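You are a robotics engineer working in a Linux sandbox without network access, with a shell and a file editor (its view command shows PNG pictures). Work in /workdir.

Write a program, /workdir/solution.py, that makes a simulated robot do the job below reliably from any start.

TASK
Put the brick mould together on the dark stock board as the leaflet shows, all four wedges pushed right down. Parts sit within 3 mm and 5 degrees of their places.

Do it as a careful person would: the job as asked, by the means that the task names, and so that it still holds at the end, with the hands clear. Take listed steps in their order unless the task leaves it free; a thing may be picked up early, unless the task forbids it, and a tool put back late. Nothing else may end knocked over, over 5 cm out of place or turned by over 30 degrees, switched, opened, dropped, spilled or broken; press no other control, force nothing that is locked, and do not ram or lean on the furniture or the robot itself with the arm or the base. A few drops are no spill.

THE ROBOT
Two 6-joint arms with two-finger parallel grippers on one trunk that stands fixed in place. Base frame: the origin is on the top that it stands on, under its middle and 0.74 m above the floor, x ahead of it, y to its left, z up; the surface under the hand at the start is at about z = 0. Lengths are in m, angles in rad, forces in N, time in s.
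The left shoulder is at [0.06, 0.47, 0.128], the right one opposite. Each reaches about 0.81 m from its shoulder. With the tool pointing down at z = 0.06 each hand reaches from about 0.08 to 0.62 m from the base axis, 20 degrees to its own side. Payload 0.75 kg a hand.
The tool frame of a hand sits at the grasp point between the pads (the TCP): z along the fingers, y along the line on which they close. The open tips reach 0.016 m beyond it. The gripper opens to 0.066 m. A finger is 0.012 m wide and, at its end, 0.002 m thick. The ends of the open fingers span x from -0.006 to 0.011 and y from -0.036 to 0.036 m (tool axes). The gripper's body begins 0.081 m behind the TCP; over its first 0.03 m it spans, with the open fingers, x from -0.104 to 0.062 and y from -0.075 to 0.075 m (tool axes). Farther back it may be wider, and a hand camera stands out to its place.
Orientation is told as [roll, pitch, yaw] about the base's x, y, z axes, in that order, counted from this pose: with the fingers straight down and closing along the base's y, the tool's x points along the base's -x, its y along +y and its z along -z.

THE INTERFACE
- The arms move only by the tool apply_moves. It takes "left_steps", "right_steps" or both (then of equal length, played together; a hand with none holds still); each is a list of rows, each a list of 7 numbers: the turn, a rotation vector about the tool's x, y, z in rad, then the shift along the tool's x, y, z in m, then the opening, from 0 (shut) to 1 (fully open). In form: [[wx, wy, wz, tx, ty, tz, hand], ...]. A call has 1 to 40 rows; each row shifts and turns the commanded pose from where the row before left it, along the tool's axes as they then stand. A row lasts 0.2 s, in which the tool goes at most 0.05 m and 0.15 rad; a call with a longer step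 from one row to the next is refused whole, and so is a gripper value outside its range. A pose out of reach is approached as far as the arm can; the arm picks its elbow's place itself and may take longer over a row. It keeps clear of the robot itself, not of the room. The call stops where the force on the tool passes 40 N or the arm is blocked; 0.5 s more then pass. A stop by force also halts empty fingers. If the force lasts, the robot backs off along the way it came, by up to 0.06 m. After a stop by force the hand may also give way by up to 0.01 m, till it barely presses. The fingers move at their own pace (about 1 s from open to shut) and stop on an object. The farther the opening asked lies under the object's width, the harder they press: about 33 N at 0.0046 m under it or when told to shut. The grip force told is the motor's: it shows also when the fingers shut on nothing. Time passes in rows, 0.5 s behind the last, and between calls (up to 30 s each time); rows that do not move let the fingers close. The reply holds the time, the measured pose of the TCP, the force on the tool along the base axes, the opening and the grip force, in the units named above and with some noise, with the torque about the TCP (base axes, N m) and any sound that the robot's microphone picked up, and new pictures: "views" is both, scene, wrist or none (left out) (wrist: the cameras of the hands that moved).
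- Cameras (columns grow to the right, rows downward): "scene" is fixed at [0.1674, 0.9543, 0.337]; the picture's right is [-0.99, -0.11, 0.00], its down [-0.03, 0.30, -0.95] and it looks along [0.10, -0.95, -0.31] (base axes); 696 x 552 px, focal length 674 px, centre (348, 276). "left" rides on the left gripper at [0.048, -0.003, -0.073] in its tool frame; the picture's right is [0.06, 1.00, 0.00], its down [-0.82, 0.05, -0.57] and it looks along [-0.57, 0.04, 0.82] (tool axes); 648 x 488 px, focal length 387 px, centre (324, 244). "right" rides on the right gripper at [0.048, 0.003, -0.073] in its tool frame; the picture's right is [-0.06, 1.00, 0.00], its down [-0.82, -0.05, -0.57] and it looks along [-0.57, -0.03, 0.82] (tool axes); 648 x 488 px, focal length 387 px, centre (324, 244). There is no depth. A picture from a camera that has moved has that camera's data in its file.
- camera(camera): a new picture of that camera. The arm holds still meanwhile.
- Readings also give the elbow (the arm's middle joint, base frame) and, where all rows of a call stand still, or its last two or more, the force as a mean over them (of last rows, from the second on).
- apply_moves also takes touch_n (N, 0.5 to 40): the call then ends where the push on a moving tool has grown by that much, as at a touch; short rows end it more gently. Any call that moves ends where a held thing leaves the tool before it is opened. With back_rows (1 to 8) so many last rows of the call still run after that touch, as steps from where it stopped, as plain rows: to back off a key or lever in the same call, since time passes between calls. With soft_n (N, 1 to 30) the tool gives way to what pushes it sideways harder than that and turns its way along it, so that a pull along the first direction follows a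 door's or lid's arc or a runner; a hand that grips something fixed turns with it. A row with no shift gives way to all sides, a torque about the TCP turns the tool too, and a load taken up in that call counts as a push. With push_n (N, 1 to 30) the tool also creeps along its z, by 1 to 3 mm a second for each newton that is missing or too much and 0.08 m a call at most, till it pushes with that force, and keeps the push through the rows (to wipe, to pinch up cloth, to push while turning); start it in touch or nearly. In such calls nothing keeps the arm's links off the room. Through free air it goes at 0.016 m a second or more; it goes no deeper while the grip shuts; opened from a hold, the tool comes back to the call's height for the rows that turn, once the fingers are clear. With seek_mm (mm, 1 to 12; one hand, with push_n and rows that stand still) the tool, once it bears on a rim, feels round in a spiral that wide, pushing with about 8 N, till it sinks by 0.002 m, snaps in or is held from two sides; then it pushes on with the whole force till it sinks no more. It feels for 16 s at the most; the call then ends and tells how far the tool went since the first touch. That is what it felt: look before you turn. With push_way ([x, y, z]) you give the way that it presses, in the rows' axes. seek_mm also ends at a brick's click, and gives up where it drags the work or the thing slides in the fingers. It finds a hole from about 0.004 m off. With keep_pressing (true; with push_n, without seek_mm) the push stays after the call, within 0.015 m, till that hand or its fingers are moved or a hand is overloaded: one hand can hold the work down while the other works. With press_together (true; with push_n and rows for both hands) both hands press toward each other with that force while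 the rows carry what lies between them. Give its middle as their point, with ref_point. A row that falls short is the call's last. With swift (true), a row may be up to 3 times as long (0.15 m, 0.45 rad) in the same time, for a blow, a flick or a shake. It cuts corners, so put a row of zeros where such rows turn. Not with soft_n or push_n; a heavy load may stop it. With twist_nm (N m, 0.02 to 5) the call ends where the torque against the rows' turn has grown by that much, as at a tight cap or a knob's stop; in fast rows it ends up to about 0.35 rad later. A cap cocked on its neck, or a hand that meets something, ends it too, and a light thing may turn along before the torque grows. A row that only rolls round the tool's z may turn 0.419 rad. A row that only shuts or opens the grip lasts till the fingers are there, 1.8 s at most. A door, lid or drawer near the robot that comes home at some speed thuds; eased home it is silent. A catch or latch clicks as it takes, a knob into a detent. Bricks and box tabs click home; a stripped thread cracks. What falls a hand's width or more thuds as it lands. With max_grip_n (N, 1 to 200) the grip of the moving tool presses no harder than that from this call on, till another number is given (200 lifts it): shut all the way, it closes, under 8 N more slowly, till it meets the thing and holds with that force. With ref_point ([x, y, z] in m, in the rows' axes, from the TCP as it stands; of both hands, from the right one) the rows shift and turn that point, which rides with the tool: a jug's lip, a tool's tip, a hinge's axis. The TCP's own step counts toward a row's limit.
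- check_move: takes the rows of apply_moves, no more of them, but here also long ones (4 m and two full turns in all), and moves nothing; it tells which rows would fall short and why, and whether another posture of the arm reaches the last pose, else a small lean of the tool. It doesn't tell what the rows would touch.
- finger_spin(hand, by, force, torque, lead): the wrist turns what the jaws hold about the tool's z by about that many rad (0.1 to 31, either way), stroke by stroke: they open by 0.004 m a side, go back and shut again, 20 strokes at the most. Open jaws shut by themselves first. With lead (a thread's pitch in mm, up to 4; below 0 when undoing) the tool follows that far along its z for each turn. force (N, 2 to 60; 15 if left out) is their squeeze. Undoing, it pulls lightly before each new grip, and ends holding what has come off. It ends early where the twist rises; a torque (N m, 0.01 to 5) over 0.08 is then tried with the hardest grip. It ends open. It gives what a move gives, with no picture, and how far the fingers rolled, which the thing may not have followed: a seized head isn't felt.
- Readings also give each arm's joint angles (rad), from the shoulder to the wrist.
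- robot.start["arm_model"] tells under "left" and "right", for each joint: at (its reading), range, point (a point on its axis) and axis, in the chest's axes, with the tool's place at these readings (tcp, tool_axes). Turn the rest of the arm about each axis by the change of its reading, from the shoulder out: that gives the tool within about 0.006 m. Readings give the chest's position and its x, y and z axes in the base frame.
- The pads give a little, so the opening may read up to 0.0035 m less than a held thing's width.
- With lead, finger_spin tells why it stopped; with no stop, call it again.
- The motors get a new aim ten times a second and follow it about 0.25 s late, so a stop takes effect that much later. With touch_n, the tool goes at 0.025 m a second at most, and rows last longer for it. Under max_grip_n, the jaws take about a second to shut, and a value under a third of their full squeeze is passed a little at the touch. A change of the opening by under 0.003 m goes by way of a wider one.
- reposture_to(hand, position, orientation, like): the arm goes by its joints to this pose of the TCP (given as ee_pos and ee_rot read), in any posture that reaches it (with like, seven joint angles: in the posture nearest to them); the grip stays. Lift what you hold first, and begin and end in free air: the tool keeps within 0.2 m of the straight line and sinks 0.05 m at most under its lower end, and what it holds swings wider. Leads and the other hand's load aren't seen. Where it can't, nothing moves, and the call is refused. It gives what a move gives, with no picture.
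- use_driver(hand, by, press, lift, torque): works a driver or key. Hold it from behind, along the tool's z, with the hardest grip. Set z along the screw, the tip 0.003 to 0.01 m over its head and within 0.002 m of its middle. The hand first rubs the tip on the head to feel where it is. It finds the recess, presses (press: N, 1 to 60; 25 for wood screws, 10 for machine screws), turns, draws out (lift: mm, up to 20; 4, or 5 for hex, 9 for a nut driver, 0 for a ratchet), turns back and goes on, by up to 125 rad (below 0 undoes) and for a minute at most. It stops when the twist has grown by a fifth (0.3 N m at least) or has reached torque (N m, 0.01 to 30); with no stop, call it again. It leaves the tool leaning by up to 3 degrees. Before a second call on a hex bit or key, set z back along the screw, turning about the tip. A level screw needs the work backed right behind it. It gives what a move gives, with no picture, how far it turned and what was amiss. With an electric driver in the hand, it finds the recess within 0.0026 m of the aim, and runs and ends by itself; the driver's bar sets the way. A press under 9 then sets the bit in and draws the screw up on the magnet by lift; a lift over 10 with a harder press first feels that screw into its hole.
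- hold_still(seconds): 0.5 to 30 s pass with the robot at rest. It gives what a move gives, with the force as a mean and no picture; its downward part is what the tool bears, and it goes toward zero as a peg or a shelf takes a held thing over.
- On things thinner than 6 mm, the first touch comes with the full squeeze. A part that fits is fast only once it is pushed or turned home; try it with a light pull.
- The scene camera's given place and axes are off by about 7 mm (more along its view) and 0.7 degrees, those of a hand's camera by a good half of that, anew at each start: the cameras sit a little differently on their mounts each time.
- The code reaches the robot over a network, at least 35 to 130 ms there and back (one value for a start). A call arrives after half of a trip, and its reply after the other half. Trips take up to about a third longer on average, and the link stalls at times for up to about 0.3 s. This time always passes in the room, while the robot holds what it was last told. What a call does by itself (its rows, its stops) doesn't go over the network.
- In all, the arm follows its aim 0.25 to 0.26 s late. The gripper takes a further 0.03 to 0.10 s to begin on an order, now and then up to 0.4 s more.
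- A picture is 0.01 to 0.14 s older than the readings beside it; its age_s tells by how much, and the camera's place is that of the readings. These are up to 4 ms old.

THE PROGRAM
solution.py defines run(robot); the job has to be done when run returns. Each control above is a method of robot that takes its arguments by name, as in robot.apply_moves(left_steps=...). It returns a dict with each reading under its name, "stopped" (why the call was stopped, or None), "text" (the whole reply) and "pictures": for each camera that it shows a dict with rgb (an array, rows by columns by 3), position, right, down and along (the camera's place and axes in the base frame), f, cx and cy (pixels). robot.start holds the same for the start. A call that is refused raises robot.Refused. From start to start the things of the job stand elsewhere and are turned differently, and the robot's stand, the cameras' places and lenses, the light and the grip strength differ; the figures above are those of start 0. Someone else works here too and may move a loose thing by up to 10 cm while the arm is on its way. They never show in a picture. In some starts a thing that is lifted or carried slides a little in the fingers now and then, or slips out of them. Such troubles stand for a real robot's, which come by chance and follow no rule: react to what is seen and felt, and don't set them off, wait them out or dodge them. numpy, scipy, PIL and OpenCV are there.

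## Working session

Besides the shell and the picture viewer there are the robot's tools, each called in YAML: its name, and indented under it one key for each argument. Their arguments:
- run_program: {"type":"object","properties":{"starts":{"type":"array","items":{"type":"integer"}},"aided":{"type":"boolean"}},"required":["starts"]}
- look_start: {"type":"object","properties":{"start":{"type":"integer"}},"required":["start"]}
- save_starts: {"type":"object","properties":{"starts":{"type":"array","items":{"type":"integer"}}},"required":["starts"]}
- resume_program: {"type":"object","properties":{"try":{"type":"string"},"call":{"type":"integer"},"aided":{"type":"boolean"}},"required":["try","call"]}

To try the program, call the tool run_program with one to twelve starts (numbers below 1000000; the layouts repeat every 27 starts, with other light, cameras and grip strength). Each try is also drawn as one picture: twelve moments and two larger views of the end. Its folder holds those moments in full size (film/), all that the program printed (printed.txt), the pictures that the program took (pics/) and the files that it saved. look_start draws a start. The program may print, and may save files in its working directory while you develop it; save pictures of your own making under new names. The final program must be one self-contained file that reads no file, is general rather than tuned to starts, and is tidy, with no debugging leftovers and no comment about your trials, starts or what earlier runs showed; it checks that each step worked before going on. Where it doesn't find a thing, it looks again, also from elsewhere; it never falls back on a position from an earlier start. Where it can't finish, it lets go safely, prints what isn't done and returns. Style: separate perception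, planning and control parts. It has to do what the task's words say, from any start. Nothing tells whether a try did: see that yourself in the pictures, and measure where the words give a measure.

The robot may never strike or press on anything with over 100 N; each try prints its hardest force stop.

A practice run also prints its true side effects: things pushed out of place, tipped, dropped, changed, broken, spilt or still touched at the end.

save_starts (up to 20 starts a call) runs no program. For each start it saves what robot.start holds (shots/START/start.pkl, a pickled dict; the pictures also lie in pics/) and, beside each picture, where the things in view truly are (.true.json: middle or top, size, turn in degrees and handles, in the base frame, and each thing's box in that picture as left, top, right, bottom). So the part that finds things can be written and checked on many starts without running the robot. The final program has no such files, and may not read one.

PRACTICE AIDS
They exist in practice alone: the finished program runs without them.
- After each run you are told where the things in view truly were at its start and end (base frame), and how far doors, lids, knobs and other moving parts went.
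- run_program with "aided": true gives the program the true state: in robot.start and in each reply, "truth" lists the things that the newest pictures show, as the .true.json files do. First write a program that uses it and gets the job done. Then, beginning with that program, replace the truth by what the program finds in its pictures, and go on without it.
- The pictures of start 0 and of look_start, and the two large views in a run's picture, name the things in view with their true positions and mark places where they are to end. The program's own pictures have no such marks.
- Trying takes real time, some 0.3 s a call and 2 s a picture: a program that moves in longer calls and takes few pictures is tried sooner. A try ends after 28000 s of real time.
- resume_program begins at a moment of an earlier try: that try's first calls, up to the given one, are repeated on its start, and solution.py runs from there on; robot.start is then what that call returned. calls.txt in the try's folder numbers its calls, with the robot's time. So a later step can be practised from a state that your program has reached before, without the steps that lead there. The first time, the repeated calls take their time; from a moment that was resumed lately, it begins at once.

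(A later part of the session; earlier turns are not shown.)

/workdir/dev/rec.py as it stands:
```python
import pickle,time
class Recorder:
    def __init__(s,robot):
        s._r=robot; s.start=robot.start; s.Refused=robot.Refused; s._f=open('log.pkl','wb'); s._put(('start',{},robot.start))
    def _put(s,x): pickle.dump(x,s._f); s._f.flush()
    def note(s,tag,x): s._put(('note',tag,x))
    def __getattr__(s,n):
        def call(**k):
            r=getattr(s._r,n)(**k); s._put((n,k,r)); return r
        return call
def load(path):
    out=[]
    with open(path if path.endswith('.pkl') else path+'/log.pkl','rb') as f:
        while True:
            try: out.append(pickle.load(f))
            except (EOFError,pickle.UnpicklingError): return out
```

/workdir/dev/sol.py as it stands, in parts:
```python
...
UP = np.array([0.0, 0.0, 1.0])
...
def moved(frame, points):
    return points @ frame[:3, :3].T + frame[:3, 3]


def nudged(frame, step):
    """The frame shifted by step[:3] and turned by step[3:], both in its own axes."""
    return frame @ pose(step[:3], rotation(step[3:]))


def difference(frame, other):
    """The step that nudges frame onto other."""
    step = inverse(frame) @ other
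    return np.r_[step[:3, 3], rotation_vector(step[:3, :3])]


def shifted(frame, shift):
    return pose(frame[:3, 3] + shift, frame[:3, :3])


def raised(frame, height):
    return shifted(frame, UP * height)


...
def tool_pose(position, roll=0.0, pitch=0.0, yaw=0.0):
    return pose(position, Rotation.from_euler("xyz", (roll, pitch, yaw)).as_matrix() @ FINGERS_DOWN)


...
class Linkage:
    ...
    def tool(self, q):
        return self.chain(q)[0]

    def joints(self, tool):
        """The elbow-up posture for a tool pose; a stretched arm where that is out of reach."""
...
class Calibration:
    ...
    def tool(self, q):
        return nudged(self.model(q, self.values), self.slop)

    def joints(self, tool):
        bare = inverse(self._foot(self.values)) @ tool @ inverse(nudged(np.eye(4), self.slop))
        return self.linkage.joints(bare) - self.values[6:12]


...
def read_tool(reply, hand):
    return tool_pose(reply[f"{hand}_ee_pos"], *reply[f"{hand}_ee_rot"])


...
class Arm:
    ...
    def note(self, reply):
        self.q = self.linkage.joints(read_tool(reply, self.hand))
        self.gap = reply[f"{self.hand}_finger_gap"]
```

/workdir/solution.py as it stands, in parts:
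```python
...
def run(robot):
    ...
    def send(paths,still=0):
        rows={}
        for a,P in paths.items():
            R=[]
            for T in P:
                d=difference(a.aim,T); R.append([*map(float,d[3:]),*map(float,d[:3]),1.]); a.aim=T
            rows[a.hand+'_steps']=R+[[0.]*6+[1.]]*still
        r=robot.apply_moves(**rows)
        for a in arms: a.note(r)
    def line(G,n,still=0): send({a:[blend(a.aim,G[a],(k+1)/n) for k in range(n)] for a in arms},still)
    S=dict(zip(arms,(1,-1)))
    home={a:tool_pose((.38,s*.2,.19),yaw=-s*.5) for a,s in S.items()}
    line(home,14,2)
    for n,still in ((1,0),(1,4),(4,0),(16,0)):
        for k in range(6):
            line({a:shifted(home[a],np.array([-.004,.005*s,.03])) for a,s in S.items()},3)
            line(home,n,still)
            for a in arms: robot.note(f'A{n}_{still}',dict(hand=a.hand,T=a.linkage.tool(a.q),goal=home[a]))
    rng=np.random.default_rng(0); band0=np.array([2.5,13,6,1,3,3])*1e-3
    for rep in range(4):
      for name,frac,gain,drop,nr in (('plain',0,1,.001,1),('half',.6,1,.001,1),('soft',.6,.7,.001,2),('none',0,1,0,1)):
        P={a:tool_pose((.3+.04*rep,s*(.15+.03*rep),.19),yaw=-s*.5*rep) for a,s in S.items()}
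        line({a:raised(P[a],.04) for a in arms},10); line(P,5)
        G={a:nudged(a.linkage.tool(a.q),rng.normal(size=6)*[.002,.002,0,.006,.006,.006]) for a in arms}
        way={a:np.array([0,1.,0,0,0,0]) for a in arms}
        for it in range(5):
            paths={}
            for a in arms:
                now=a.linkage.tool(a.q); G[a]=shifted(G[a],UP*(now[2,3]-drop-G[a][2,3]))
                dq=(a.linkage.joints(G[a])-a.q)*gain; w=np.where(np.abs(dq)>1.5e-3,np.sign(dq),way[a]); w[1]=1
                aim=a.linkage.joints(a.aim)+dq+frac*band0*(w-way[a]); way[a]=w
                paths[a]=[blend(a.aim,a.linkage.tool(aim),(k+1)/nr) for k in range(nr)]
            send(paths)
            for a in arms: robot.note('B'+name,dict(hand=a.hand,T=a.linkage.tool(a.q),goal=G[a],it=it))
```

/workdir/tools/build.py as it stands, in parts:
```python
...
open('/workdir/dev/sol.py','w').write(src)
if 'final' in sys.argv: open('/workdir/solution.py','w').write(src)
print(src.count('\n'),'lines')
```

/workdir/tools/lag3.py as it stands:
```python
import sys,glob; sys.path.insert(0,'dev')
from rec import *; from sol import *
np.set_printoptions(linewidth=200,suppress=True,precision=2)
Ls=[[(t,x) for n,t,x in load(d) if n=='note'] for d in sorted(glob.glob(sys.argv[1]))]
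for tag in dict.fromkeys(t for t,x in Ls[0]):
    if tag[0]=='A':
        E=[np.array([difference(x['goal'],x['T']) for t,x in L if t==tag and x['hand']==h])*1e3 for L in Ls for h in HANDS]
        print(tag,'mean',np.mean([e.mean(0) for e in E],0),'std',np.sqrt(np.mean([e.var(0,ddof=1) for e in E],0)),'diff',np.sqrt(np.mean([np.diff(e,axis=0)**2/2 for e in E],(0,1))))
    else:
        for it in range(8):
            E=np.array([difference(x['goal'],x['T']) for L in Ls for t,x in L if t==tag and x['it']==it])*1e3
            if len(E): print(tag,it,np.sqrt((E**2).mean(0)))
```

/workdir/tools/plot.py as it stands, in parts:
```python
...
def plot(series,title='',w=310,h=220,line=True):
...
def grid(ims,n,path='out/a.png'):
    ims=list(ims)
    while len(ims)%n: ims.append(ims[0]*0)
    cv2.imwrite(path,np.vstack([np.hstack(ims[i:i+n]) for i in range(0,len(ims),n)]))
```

```bash
cd /workdir && export OMP_NUM_THREADS=1 OPENBLAS_NUM_THREADS=1 && cat > tools/lag4.py <<'EOF'
import sys,glob; sys.path.insert(0,'dev'); sys.path.insert(0,'tools')
from rec import *; from sol import *; from plot import *
np.set_printoptions(linewidth=200,suppress=True,precision=2)
C=[];G=[]
for d in sorted(glob.glob('runs/011_*')):
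    L=load(d)
    for h in HANDS:
        print(np.array([difference(x['goal'],x['T'])[:2] for n,t,x in L if n=='note' and t=='A16_0' and x['hand']==h]).T*1e3)
    M=[x for x in L if x[0]!='note']
    for a,b in zip(M,M[1:]):
        for h in HANDS:
            rows=np.array(b[1][h+'_steps'])
            if len(rows)==1 and np.abs(rows[0,5])<.01: C.append(rows[0,[3,4,5,0,1,2]]); G.append(difference(read_tool(a[2],h),read_tool(b[2],h)))
C=np.array(C)*1e3;G=np.array(G)*1e3
grid([plot([(C[:,j],G[:,j])],f'axis {j}',w=600,h=420,line=False) for j in range(6)],3)
EOF
python3 tools/lag4.py
```

```text
[[ 0.9  -0.29 -0.15 -0.45 -0.73 -1.45]
 [-1.06 -1.78 -2.99 -3.74 -4.05 -5.36]]
[[ 1.4   0.61  0.93 -0.03 -0.39 -1.12]
 [ 0.99  1.59  2.67  3.4   4.46  4.97]]
[[-0.13  0.13 -0.08  0.15 -0.86 -1.26]
 [-1.07 -1.44 -2.23 -3.27 -3.86 -5.01]]
[[ 0.68  0.52  0.25 -0.54 -0.89 -1.66]
 [ 1.05  1.76  2.87  3.69  4.76  4.91]]
```

View /workdir/out/a.png

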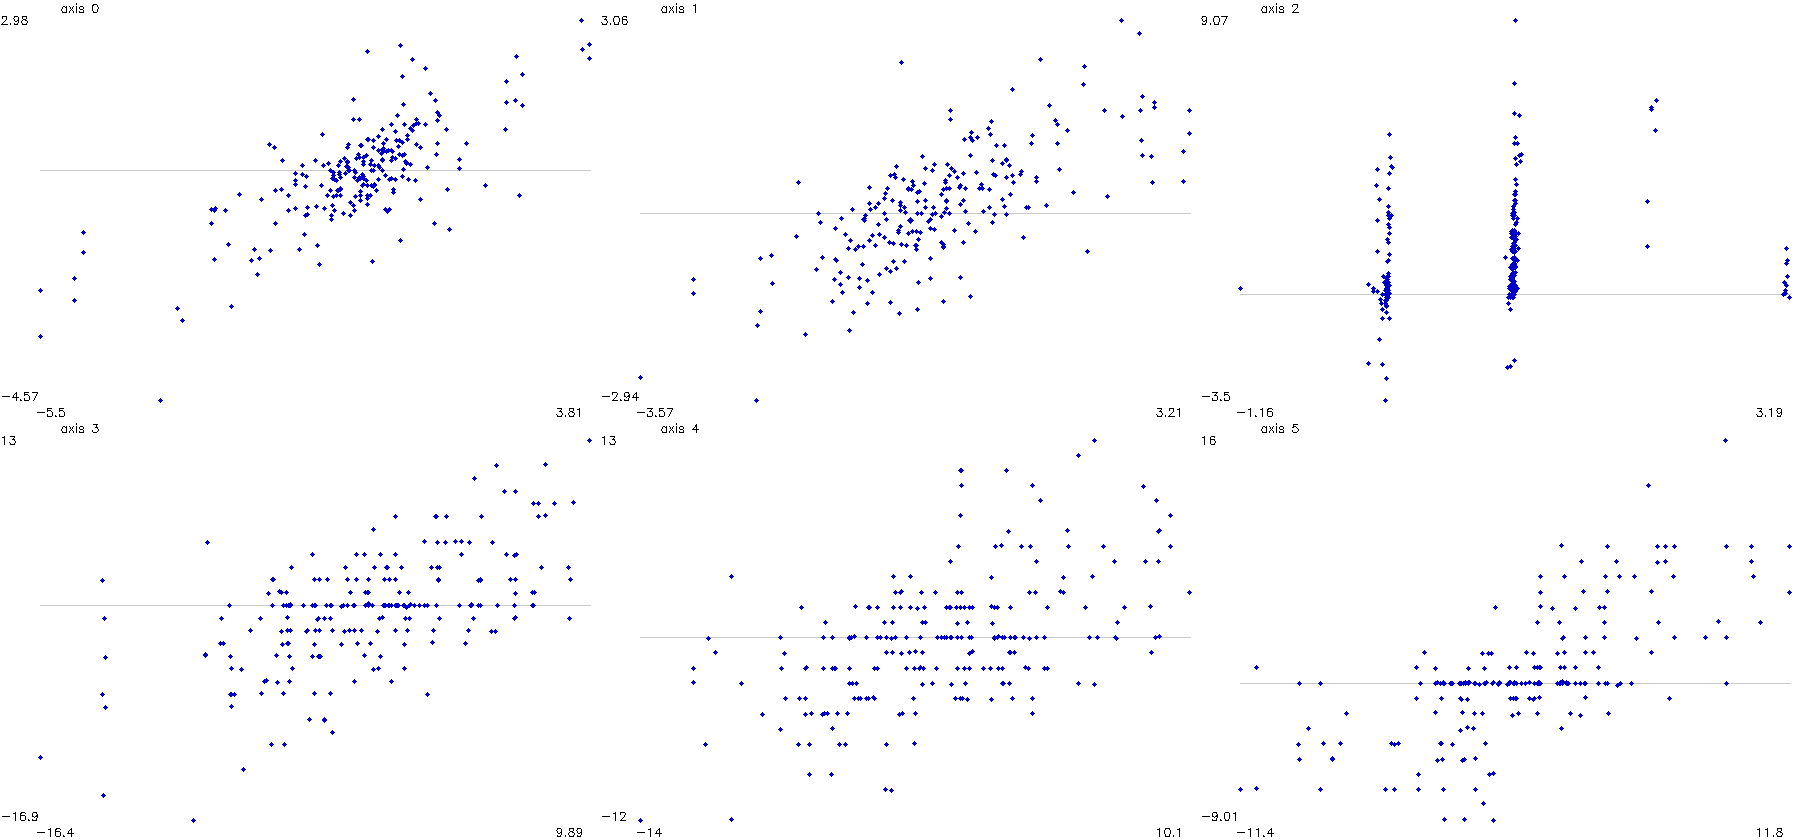

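```bash
cd /workdir && export OMP_NUM_THREADS=1 OPENBLAS_NUM_THREADS=1 && cat > tools/lag5.py <<'EOF'
import sys,glob; sys.path.insert(0,'dev'); sys.path.insert(0,'tools')
from rec import *; from sol import *; from plot import *
np.set_printoptions(linewidth=200,suppress=True,precision=2)
Ls=[[x for x in load(d) if x[0]!='note'] for d in sorted(glob.glob('runs/011_*'))]
for dec in (2,3,4,8):
    E=[]
    for M in Ls:
        for h in HANDS:
            aim=read_tool(M[0][2],h); e=[]
            for b in M[1:]:
                for r in b[1][h+'_steps']: aim=nudged(aim,np.r_[np.round(r[3:6],4),np.round(r[:3],dec)])
                e.append(difference(aim,read_tool(b[2],h)))
            e=np.array(e)[49:].reshape(-1,7,6)[:,1:]; E.append(np.diff(e,axis=1).reshape(-1,6))
    print(dec,np.vstack(E).std(0)*1e3)
M=Ls[0]; h='left'
for a,b in list(zip(M,M[1:]))[51:72]:
    rows=np.array(b[1][h+'_steps']); print(len(rows),rows[:,[3,4,5,0,1,2]].sum(0)*1e3,difference(read_tool(a[2],h),read_tool(b[2],h))*1e3)
EOF
python3 tools/lag5.py
```

```text
2 [0.88 0.78 1.66 4.49 4.5  3.58]
3 [0.87 0.77 1.66 3.84 3.93 3.16]
4 [0.87 0.77 1.66 3.85 3.9  3.11]
8 [0.87 0.76 1.66 3.85 3.9  3.11]
1 [ 0.24 -0.27  1.01  0.61 -3.21  2.17] [ 0.1  -0.31  0.7   0.   -1.   -0.01]
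1 [ 0.15  0.03  1.01  0.62 -2.21  2.19] [-0.   -0.    0.3   2.   -1.   -0.01]
1 [ 0.15  0.03  1.   -1.37 -1.19  2.2 ] [ 0.59  0.68  2.81 -6.   -3.02  2.98]
1 [-0.45 -0.67  0.99  4.64  1.73 -0.8 ] [ 0.1  -0.51  0.49  2.   -2.02  1.98]
1 [-0.55 -0.17  0.98  2.67  3.74 -2.8 ] [-0.7  -0.5  -0.    2.   -2.   -0.02]
10 [  0.45   0.88 -44.98  -7.17   1.11  -2.97] [  0.65   1.27 -39.29 -11.     9.06  -4.89]
5 [ 0.  0. 40.  0.  0.  0.] [-0.77 -0.79 32.99 10.   -4.97 -2.06]
1 [-5.5  -0.35 -0.15 -3.37 -4.81 -1.54] [-3.3   2.4   0.32 -0.    0.02 -2.  ]
1 [-0.41 -3.57  0.95 -4.38 -3.25 -0.51] [ -0.39  -2.58  -2.42   3.   -10.    -0.06]
1 [-1.92  0.5   1.01 -7.33  6.83  0.8 ] [-1.79 -1.31  0.41 -0.01  0.   -1.  ]
1 [ 0.86  1.04  0.99 -7.28  6.81  1.21] [-0.2   0.5  -0.1  -7.    5.    0.04]
1 [ 1.6   1.22  3.17 -3.23  3.88  1.22] [ 0.2   0.09  0.6  -2.    2.01 -0.97]
10 [  5.61   1.71 -45.86  25.59  -9.5   -1.02] [  5.61   1.02 -28.51  -5.    17.     0.28]
5 [ 0.  0. 40.  0.  0.  0.] [-0.37 -0.44 33.6   7.   -5.   -0.08]
2 [ 2.12  0.49  1.79 -7.11 -0.15  0.69] [ 1.28  0.08  2.01 -3.99 -3.99 -1.06]
2 [ 0.35  0.04  0.7  -1.06  0.89  1.67] [ 0.2   0.3   0.31 -2.02 -0.08  5.  ]
2 [-0.01 -0.46  0.7   1.8  -0.15 -1.83] [0.2  0.08 0.9  1.   2.   0.03]
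2 [ 0.06 -0.24  0.69 -0.35 -0.47 -1.86] [-0.    0.19  0.7   0.    0.    0.  ]
2 [ 0.06 -0.38  0.69 -0.35 -0.46 -1.86] [-0.   -0.    0.1  -1.   -2.   -0.03]
10 [ -2.59   0.69 -44.58   7.06   0.36   3.2 ] [ -1.5    0.43 -40.41   2.01   5.03  -1.91]
5 [ 0.  0. 40.  0.  0.  0.] [-0.93 -0.83 32.98  9.   -6.   -0.07]
```

```bash
cd /workdir && python3 - <<'EOF'
s=open('solution.py').read()
s=s.replace("d=difference(a.aim,T); R.append([*map(float,d[3:]),*map(float,d[:3]),1.]); a.aim=T","d=difference(a.aim,T).round(4); R.append([*map(float,d[3:]),*map(float,d[:3]),1.]); a.aim=nudged(a.aim,d)")
s=s[:s.index("    for n,still in")]+'''    rng=np.random.default_rng(0)
    for rep in range(5):
      for name in ('steps','dither','ditherdrop','posonly','bigdither'):
        P={a:tool_pose((.3+.03*rep,s*(.15+.03*rep),.19),yaw=-s*.5*rep) for a,s in S.items()}
        line({a:raised(P[a],.04) for a in arms},10); line(P,5)
        G={a:nudged(a.linkage.tool(a.q),rng.normal(size=6)*[.002,.002,0,.006,.006,.006]) for a in arms}
        for it in range(4):
            paths={}
            for a in arms:
                now=a.linkage.tool(a.q); drop=dict(steps=.0045,dither=0,ditherdrop=.003,posonly=.003,bigdither=.002)[name]
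                G[a]=shifted(G[a],UP*(now[2,3]-G[a][2,3])); goal=G[a]
                if name=='posonly' and it>0:
                    k=np.array([0,0,.06]); goal=shifted(now,(moved(goal,k)-moved(now,k))*[1,1,0])
                aim=a.linkage.joints(a.aim)+(a.linkage.joints(goal)-a.q)*(.8 if it else 1)
                T=a.linkage.tool(aim); G[a]=raised(G[a],-drop)
                if name in('steps','posonly'): paths[a]=[raised(T,-drop*(k+1)/3) for k in range(3)]
                else:
                    end=a.linkage.joints(raised(T,-drop)); w=np.sign(a.linkage.joints(raised(T,-.01))-aim); w[[0,3,5]]=1
                    d=w*(np.array([14,14,24,14,16,16]) if name=='bigdither' else np.array([8,8,16,8,10,10]))*1e-3
                    paths[a]=[a.linkage.tool(end-d*f) for f in (1,1,.5,0)]
            send(paths)
            for a in arms: robot.note('B'+name,dict(hand=a.hand,T=nudged(a.linkage.tool(a.q),np.r_[0,0,.06,0,0,0]),goal=nudged(G[a],np.r_[0,0,.06,0,0,0]),it=it))
'''
open('solution.py','w').write(s)
EOF
```

```text
(no output)
```

run_program:
  starts: [18,22]
  aided: true

```text
start 18: the program ran to its end; ended at 235 s after 151 calls; force stops 0; side effects: none; picture: runs/012_start18/film.png
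truly, at the start (base frame, m): frog block middle [0.119, -0.07, 0.01], turned 78.0 degrees; mould side middle [0.312, 0.163, 0.041], turned -3.0 degrees; mould end middle [0.284, 0.26, 0.041], turned -87.0 degrees; steel yoke middle [0.232, 0.324, 0.022], turned -107.0 degrees; wedge middle [0.499, 0.354, 0.031], turned 24.0 degrees; wedge middle [0.395, 0.252, 0.031], turned 156.0 degrees; mould side middle [0.394, -0.324, 0.041], turned -179.0 degrees; mould end middle [0.257, -0.371, 0.041], turned -84.0 degrees; steel yoke middle [0.29, -0.532, 0.022], turned 11.0 degrees; wedge middle [0.371, -0.375, 0.031], turned 106.0 degrees; wedge middle [0.356, -0.447, 0.031], turned -82.0 degrees; wedge holder middle [0.46, -0.405, 0.024], turned -90.0 degrees; wedge holder middle [0.46, 0.245, 0.024], turned -90.0 degrees; leaflet middle [0.683, 0.004, 0.133], turned -93.0 degrees
truly, at the end (base frame, m): frog block middle [0.119, -0.07, 0.01], turned 78.0 degrees; mould side middle [0.312, 0.163, 0.041], turned -3.0 degrees; mould end middle [0.284, 0.26, 0.041], turned -87.0 degrees; steel yoke middle [0.232, 0.324, 0.022], turned -107.0 degrees; wedge middle [0.499, 0.354, 0.031], turned 24.0 degrees; wedge middle [0.395, 0.252, 0.031], turned 156.0 degrees; mould side middle [0.394, -0.324, 0.041], turned -179.0 degrees; mould end middle [0.257, -0.371, 0.041], turned -84.0 degrees; steel yoke middle [0.29, -0.532, 0.022], turned 11.0 degrees; wedge middle [0.371, -0.375, 0.031], turned 106.0 degrees; wedge middle [0.356, -0.447, 0.031], turned -82.0 degrees; wedge holder middle [0.46, 0.245, 0.024], turned -90.0 degrees; leaflet middle [0.683, 0.004, 0.133], turned -93.0 degrees

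start 22: the program ran to its end; ended at 237 s after 151 calls; force stops 0; side effects: none; picture: runs/012_start22/film.png
truly, at the start (base frame, m): frog block middle [0.097, 0.125, 0.01], turned 67.0 degrees; mould side middle [0.319, 0.3, 0.041], turned 4.0 degrees; mould end middle [0.269, 0.377, 0.041], turned -87.0 degrees; steel yoke middle [0.228, 0.493, 0.022], turned -34.0 degrees; wedge middle [0.356, 0.513, 0.031], turned -94.0 degrees; wedge middle [0.366, 0.407, 0.031], turned -110.0 degrees; mould side middle [0.361, -0.155, 0.041], turned -180.0 degrees; mould end middle [0.341, -0.234, 0.041], turned -118.0 degrees; steel yoke middle [0.262, -0.384, 0.022], turned -129.0 degrees; wedge middle [0.582, -0.15, 0.031], turned -90.0 degrees; wedge middle [0.45, -0.349, 0.031], turned 168.0 degrees; wedge holder middle [0.46, 0.395, 0.024], turned -90.0 degrees; wedge holder middle [0.46, -0.255, 0.024], turned -90.0 degrees; leaflet middle [0.654, 0.103, 0.133], turned -100.0 degrees
truly, at the end (base frame, m): frog block middle [0.097, 0.125, 0.01], turned 67.0 degrees; mould side middle [0.319, 0.3, 0.041], turned 4.0 degrees; mould end middle [0.269, 0.377, 0.041], turned -87.0 degrees; steel yoke middle [0.228, 0.493, 0.022], turned -34.0 degrees; wedge middle [0.356, 0.513, 0.031], turned -94.0 degrees; wedge middle [0.366, 0.407, 0.031], turned -110.0 degrees; mould side middle [0.361, -0.155, 0.041], turned -180.0 degrees; mould end middle [0.341, -0.234, 0.041], turned -118.0 degrees; steel yoke middle [0.262, -0.384, 0.022], turned -129.0 degrees; wedge middle [0.582, -0.15, 0.031], turned -90.0 degrees; wedge middle [0.45, -0.349, 0.031], turned 168.0 degrees; wedge holder middle [0.46, -0.255, 0.024], turned -90.0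 degrees; wedge holder middle [0.46, 0.395, 0.024], turned -90.0 degrees; leaflet middle [0.654, 0.103, 0.133], turned -100.0 degrees
```

```bash
cd /workdir && python3 tools/lag3.py 'runs/012_*'
```

```text
Bsteps 0 [1.   0.94 3.06 5.33 5.76 2.34]
Bsteps 1 [0.62 0.61 1.59 4.16 4.11 1.77]
Bsteps 2 [0.47 0.62 1.73 3.38 3.27 2.49]
Bsteps 3 [0.72 0.53 1.33 2.84 4.08 2.68]
Bdither 0 [1.52 1.25 3.33 6.56 6.34 3.26]
Bdither 1 [0.77 0.64 2.49 5.56 5.66 2.98]
Bdither 2 [0.71 0.61 1.97 3.01 4.59 3.32]
Bdither 3 [0.65 0.72 1.38 3.26 3.44 3.55]
Bditherdrop 0 [1.65 1.63 2.76 5.27 5.73 2.96]
Bditherdrop 1 [0.78 0.86 2.21 3.62 5.21 3.29]
Bditherdrop 2 [0.6  0.84 2.02 3.73 4.17 3.39]
Bditherdrop 3 [0.57 0.65 1.99 3.11 4.18 2.68]
Bposonly 0 [0.68 0.53 1.54 2.85 3.53 4.08]
Bposonly 1 [0.61 0.49 1.28 3.14 3.95 3.83]
Bposonly 2 [0.59 0.56 1.47 3.27 4.1  3.6 ]
Bposonly 3 [0.55 0.48 1.26 3.61 5.21 3.65]
Bbigdither 0 [1.59 1.73 2.32 5.04 5.27 2.93]
Bbigdither 1 [0.78 0.9  2.19 3.18 4.55 3.55]
Bbigdither 2 [0.42 0.71 1.46 2.88 3.88 3.21]
Bbigdither 3 [0.7  0.55 2.02 3.43 3.57 2.66]
```

```bash
cd /workdir && export OMP_NUM_THREADS=1 OPENBLAS_NUM_THREADS=1 && python3 - <<'EOF'
import sys; sys.path.insert(0,'dev'); sys.path.insert(0,'tools')
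from rec import *; from plot import *
L=load('runs/010_start14'); ims=[cv2.resize(list(r['pictures'].values())[0]['rgb'][:,:,::-1],None,fx=.72,fy=.72,interpolation=cv2.INTER_AREA) for n,k,r in L if n=='camera']
grid(ims[0::2]+ims[1::2],4)
EOF
```

```text
(no output)
```

View /workdir/out/a.png

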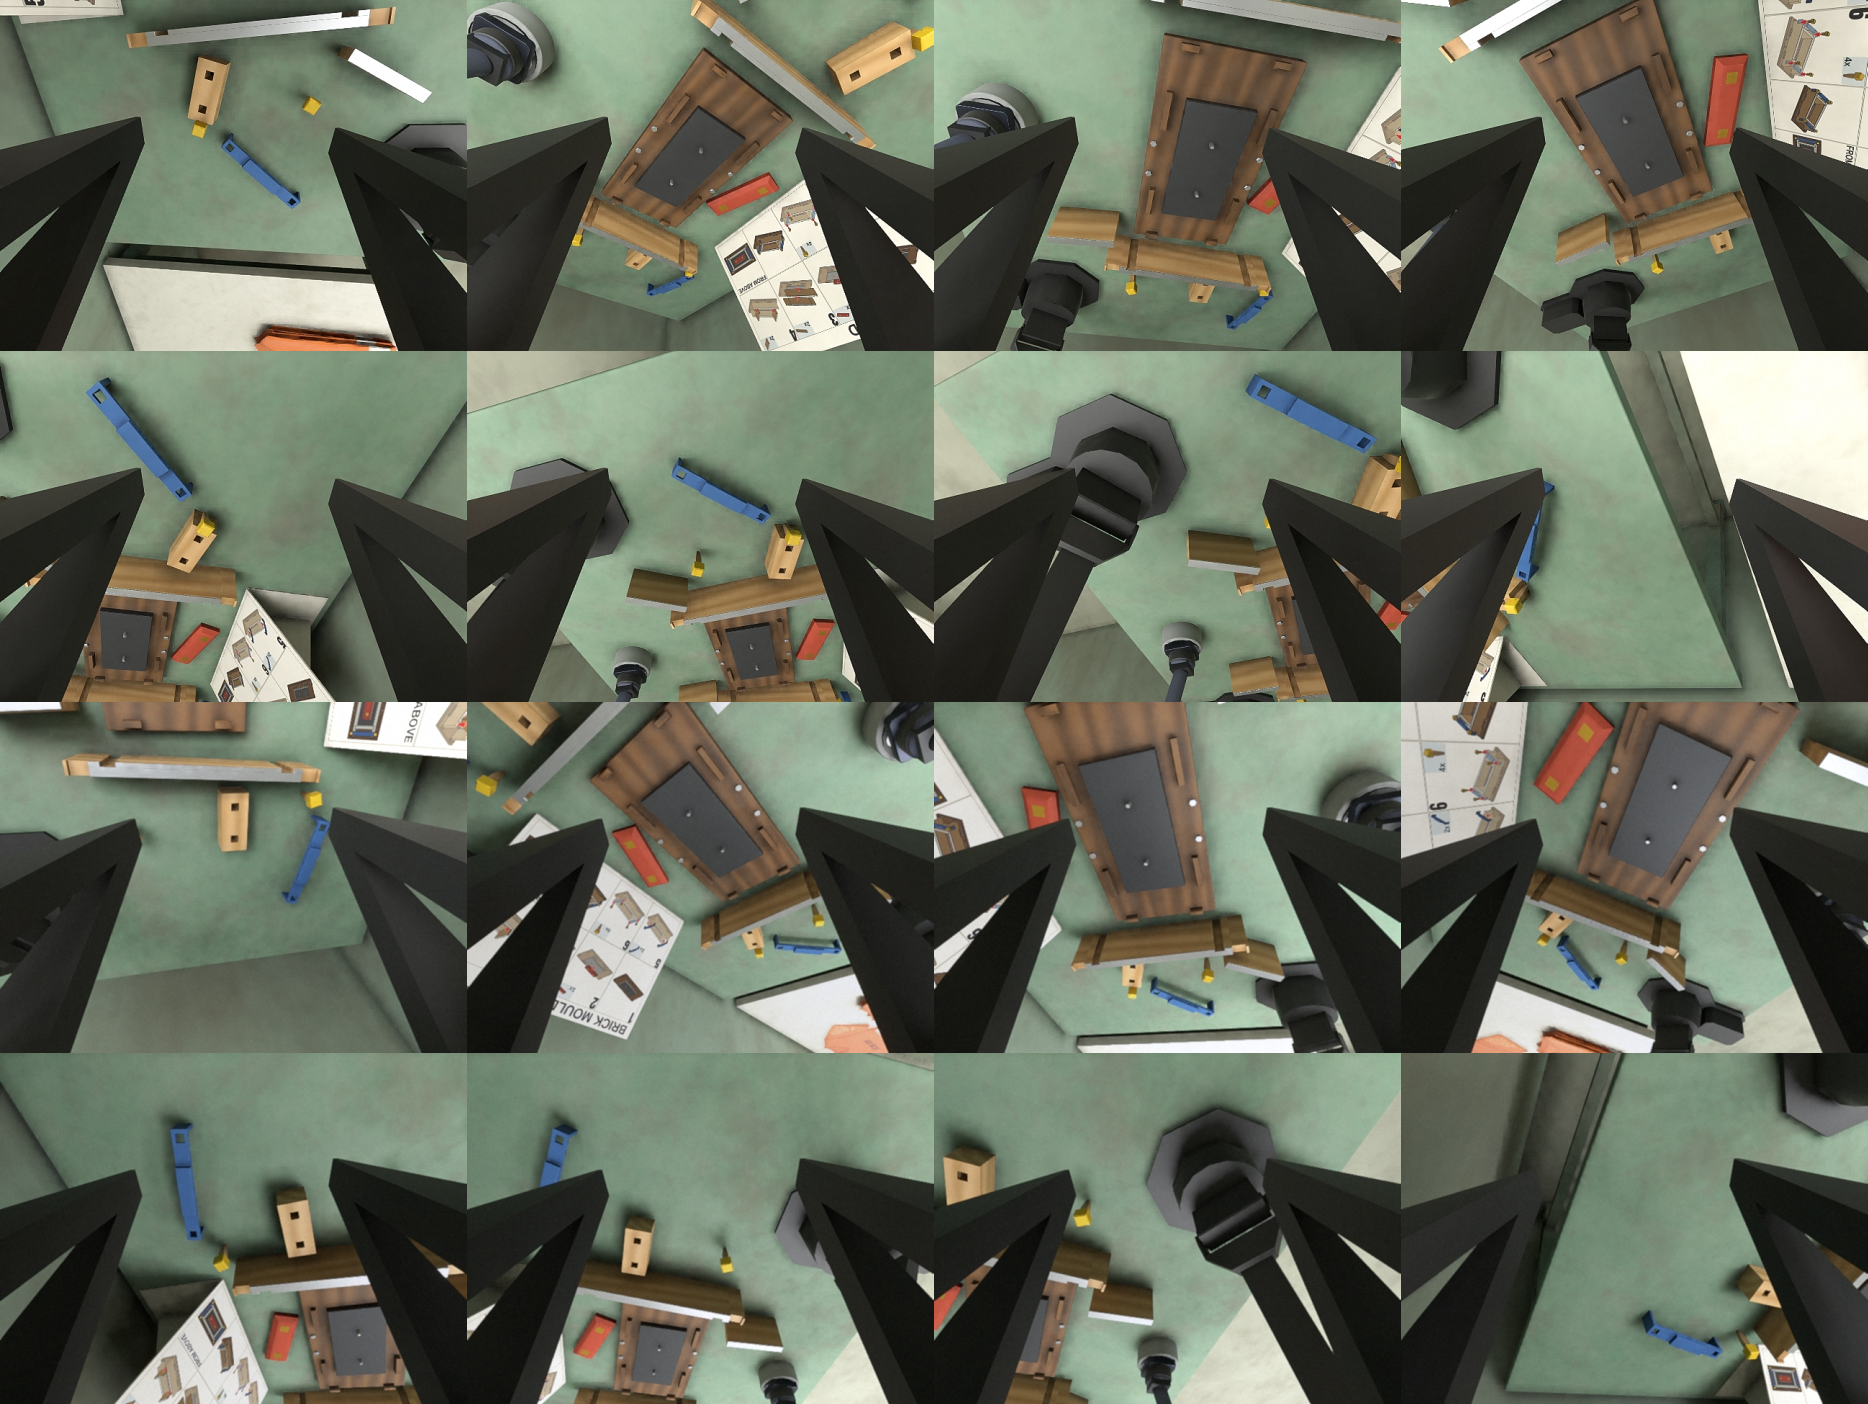

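```bash
cd /workdir; ls; ls src dev tools; wc -l src/*; cat src/m0_geometry.py src/m1_solids.py
```

```text
dev
out
pics
runs
shots
solution.py
src
start0
tools
dev:
__pycache__
kin.py
rec.py
rig.py
sol.py
solids.py

src:
m0_geometry.py
m1_solids.py
m2_linkage.py
m3a_calibration.py
m5_control.py

tools:
an1.py
an2.py
an3.py
an4.py
build.py
bundle.py
bundle2.py
cover.py
crop.py
fing0.py
fingerfit.py
fingerfit2.py
lag2.py
lag3.py
lag4.py
lag5.py
lagfit.py
layouts.py
mont.py
montage0.py
odd.py
plot.py
rect.py
t_link.py
   95 src/m0_geometry.py
  147 src/m1_solids.py
   42 src/m2_linkage.py
   34 src/m3a_calibration.py
   51 src/m5_control.py
  369 total
"""Puts the brick mould together on its stock board.

The order is the leaflet's: frog block, sides, ends, yokes, wedges. Every pose is measured by
fitting solid models to the edges in the hand cameras' pictures; the board, which is bolted down,
also serves to calibrate the arms. The file has five parts: geometry, perception, planning,
control, and the job itself. Lengths are in metres unless a name or comment says millimetres.
"""
import itertools

import cv2
import numpy as np
from scipy.spatial import ConvexHull
from scipy.spatial.transform import Rotation

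# ======================================================================================
# Geometry: poses, solids, the parts and their places, the arms' linkage
# ======================================================================================

MM = 1e-3
UP = np.array([0.0, 0.0, 1.0])
FINGERS_DOWN = np.diag([-1.0, 1.0, -1.0])
HANDS = ("left", "right")


def rotation(vector):
    return cv2.Rodrigues(np.asarray(vector, float))[0]


def rotation_vector(matrix):
    return Rotation.from_matrix(matrix).as_rotvec()


def pose(position=(0, 0, 0), axes=None):
    """A 4x4 pose."""
    out = np.eye(4)
    out[:3, 3] = position
    if axes is not None:
        out[:3, :3] = axes
    return out


def flat_pose(x, y, z, yaw):
    return pose((x, y, z), rotation((0, 0, yaw)))


def inverse(frame):
    return pose(-frame[:3, :3].T @ frame[:3, 3], frame[:3, :3].T)


def moved(frame, points):
    return points @ frame[:3, :3].T + frame[:3, 3]


def nudged(frame, step):
    """The frame shifted by step[:3] and turned by step[3:], both in its own axes."""
    return frame @ pose(step[:3], rotation(step[3:]))


def difference(frame, other):
    """The step that nudges frame onto other."""
    step = inverse(frame) @ other
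    return np.r_[step[:3, 3], rotation_vector(step[:3, :3])]


def shifted(frame, shift):
    return pose(frame[:3, 3] + shift, frame[:3, :3])


def raised(frame, height):
    return shifted(frame, UP * height)


def yaw_of(frame):
    return np.arctan2(frame[1, 0], frame[0, 0])


def tilt_of(frame):
    return np.arccos(np.clip(frame[2, 2], -1, 1))


def wrapped(angle, period=2 * np.pi):
    return (angle + period / 2) % period - period / 2


def blend(first, last, share):
    """The pose that lies this share of the way along the straight line from first to last."""
    turn = rotation_vector(first[:3, :3].T @ last[:3, :3])
    return pose(first[:3, 3] + share * (last[:3, 3] - first[:3, 3]),
                first[:3, :3] @ rotation(share * turn))


def tool_pose(position, roll=0.0, pitch=0.0, yaw=0.0):
    return pose(position, Rotation.from_euler("xyz", (roll, pitch, yaw)).as_matrix() @ FINGERS_DOWN)


TABLE, WOOD, GREY, RED, BLUE, YELLOW, VAGUE = range(7)


class Shape:
    """A body of convex solids, each given as (corners in millimetres, colour).

    A VAGUE solid hides and obstructs like any other, but its edges are not looked for.
    """

    def __init__(self, solids):
        self.colours = np.array([colour for _, colour in solids])
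        self.corners = np.vstack([corners for corners, _ in solids]) * MM
        self.low, self.high = self.corners.min(0), self.corners.max(0)
        hulls = [self._hull(corners * MM) for corners, _ in solids]
        self.planes = np.tile([0.0, 0.0, 0.0, -1.0], (len(hulls), max(len(p) for p, _ in hulls), 1))
        samples = []
        for solid, (planes, edges) in enumerate(hulls):
            self.planes[solid, :len(planes)] = planes
            for first, last, faces in edges:
                length = np.linalg.norm(last - first)
                if length > 2.5 * MM:
                    count = max(1, round(min(length / (2 * MM), 12 + length / (6 * MM))))
                    samples += [np.r_[first + (last - first) * (k + 0.5) / count,
                                      (last - first) / length, solid, faces] for k in range(count)]
        samples = np.array(samples)
        self.edge_points, self.edge_ways = samples[:, :3], samples[:, 3:6]
        self.edge_owners = samples[:, 6:].astype(int)
        self.outline = spread_out(np.vstack([self.corners, self.edge_points]), 12 * MM)

    @staticmethod
    def _hull(corners):
        planes = []
        for plane in ConvexHull(corners).equations:
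            if not any(np.abs(plane - known).max() < 1e-6 for known in planes):
                planes.append(plane)
        planes = np.array(planes)
        on = np.abs(corners @ planes[:, :3].T + planes[:, 3]) < 1e-7
        edges = []
        for a, b in itertools.combinations(range(len(planes)), 2):
            shared = corners[on[:, a] & on[:, b]]
            if len(shared) >= 2:
                along = shared @ np.cross(planes[a, :3], planes[b, :3])
                edges.append((shared[along.argmin()], shared[along.argmax()], (a, b)))
        return planes, edges

    def cast(self, origin, rays):
        """For each ray, how far along it the body is first met, on which solid and which face."""
        depth = np.full(len(rays), np.inf)
        solid, face = np.zeros((2, len(rays)), int)
        with np.errstate(all="ignore"):
            a, b = (self.low - origin) / rays, (self.high - origin) / rays
            near = np.nonzero(np.maximum(np.minimum(a, b).max(1), 0) <= np.maximum(a, b).min(1))[0]
            if len(near):
                slope = np.tensordot(rays[near], self.planes[..., :3], (1, 2))
                reach = -(self.planes[..., :3] @ origin + self.planes[..., 3]) / slope
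                entries = np.where(slope < 0, reach, -np.inf)
                entry = entries.max(2)
                entry[(entry > np.where(slope >= 0, reach, np.inf).min(2)) | (entry <= 0)] = np.inf
                first, rows = entry.argmin(1), np.arange(len(near))
                depth[near], solid[near] = entry[rows, first], first
                face[near] = entries[rows, first].argmax(1)
        return depth, solid, face

    def solid_distances(self, points):
        """A lower bound of each point's distance from each solid; negative inside."""
        return (np.tensordot(points, self.planes[..., :3], (1, 2)) + self.planes[..., 3]).max(2)

    def distance(self, points, far=0.06):
        """The least distance of the points from the body, at most far."""
        near = points[np.maximum(self.low - points, points - self.high).max(1) < far]
        return min(far, self.solid_distances(near).min()) if len(near) else far


def spread_out(points, spacing):
    """A subset of the points, earlier ones first, no two of them closer than the spacing."""
    kept = []
    while len(points):
        kept.append(points[0])
        points = points[np.linalg.norm(points - points[0], axis=1) > spacing]
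    return np.array(kept)


def loft(*levels):
    """The corners of rectangles (z, x, y); x and y are each a range or a half width."""
    def ends(extent):
        return extent if isinstance(extent, tuple) else (-extent, extent)
    return np.array([(a, b, z) for z, x, y in levels for a in ends(x) for b in ends(y)], float)


def box(x, y, z):
    return loft((z[0], x, y), (z[1], x, y))


def prism(sides, centre, *rings):
    angles = np.arange(sides) * 2 * np.pi / sides
    return np.array([(centre[0] + radius * np.cos(a), centre[1] + radius * np.sin(a), z)
                     for z, radius in rings for a in angles])


def mirrored(corners, colour, xs=(1, -1), ys=(1,)):
    return [(corners * [x, y, 1], colour) for x in xs for y in ys]


def board_solids():
    cleat = loft((19.8, (73.3, 84), (60, 120)), (27.5, (73.3, 84), (60, 120)),
                 (30.5, (75.5, 84), (60, 120)))
    stop = loft((19.8, (51.5, 75.5), (176, 186)), (27.5, (51.5, 75.5), (176, 186)),
                (30.5, (51.5, 75.5), (178.1, 186)))
    return [(box(99.4, 189.4, (0, 19.8)), WOOD),
            (loft((19.8, 54, 114), (29.5, 54, 114), (31.5, 52.8, 112.8)), GREY),
            *mirrored(cleat, WOOD, ys=(1, -1)), *mirrored(stop, WOOD, ys=(1, -1)),
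            *mirrored(prism(6, (90.2, 30), (19.8, 5.75), (24.5, 5.75)), GREY, ys=(1, -1)),
            *mirrored(prism(6, (0, 50), (31.5, 4), (42, 2.5)), VAGUE, xs=(1,), ys=(1, -1))]


def side_solids():
    """The grooves are in the face towards +y."""
    solids = [*mirrored(box((146, 175), 9, (0, 77)), WOOD),
              *mirrored(box((171.2, 175), 9, (77, 82)), WOOD)]
    for z, flare, colour in (((0, 80.5), 0, WOOD), ((80.5, 82), 1.15, GREY)):
        solids += [(box(146, (-9, 3.05), z), colour),
                   (loft((z[0], 114.6, (3.05, 9)), (z[1], 114.6 - flare, (3.05, 9))), colour),
                   *mirrored(loft((z[0], (131.6, 146), (3.05, 9)),
                                  (z[1], (131.6 + flare, 146), (3.05, 9))), colour)]
    return solids


def yoke_solids():
    plate = (31.1, 36.4)
    return [(box(73.5, 11.5, plate), BLUE), (box(40, 11.5, (36.4, 43)), BLUE),
            *mirrored(box((73.5, 85.6), (6.3, 11.5), plate), BLUE, ys=(1, -1)),
            *mirrored(box((85.6, 91.5), 11.5, plate), BLUE),
            *mirrored(box((86, 91.5), 11.5, (0, 31.1)), BLUE)]


SHAPES = {
    "board": Shape(board_solids()),
    "frog": Shape([(loft((0, 80, 26), (11, 80, 26), (20, 70, 16)), RED),
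                   *mirrored(box((40.8, 59.2), 9.2, (19, 20.05)), YELLOW)]),
    "side": Shape(side_solids()),
    "end": Shape([(loft((0, 58, 6.5), (2, 60, 8), (80.65, 60, 8)), WOOD),
                  (box(60, 8, (80.65, 82)), GREY)]),
    "yoke": Shape(yoke_solids()),
    "wedge": Shape([(loft((42.2, 10, 10), (60, 10, 10), (62, 8.2, 8.2)), YELLOW),
                    (loft((0, 2.8, 2.8), (25, 5.6, 5.6), (42.2, 5.85, 5.85)), WOOD)]),
    "holder": Shape([(box(49.5, 22, (0, 48)), WOOD)]),
}
```

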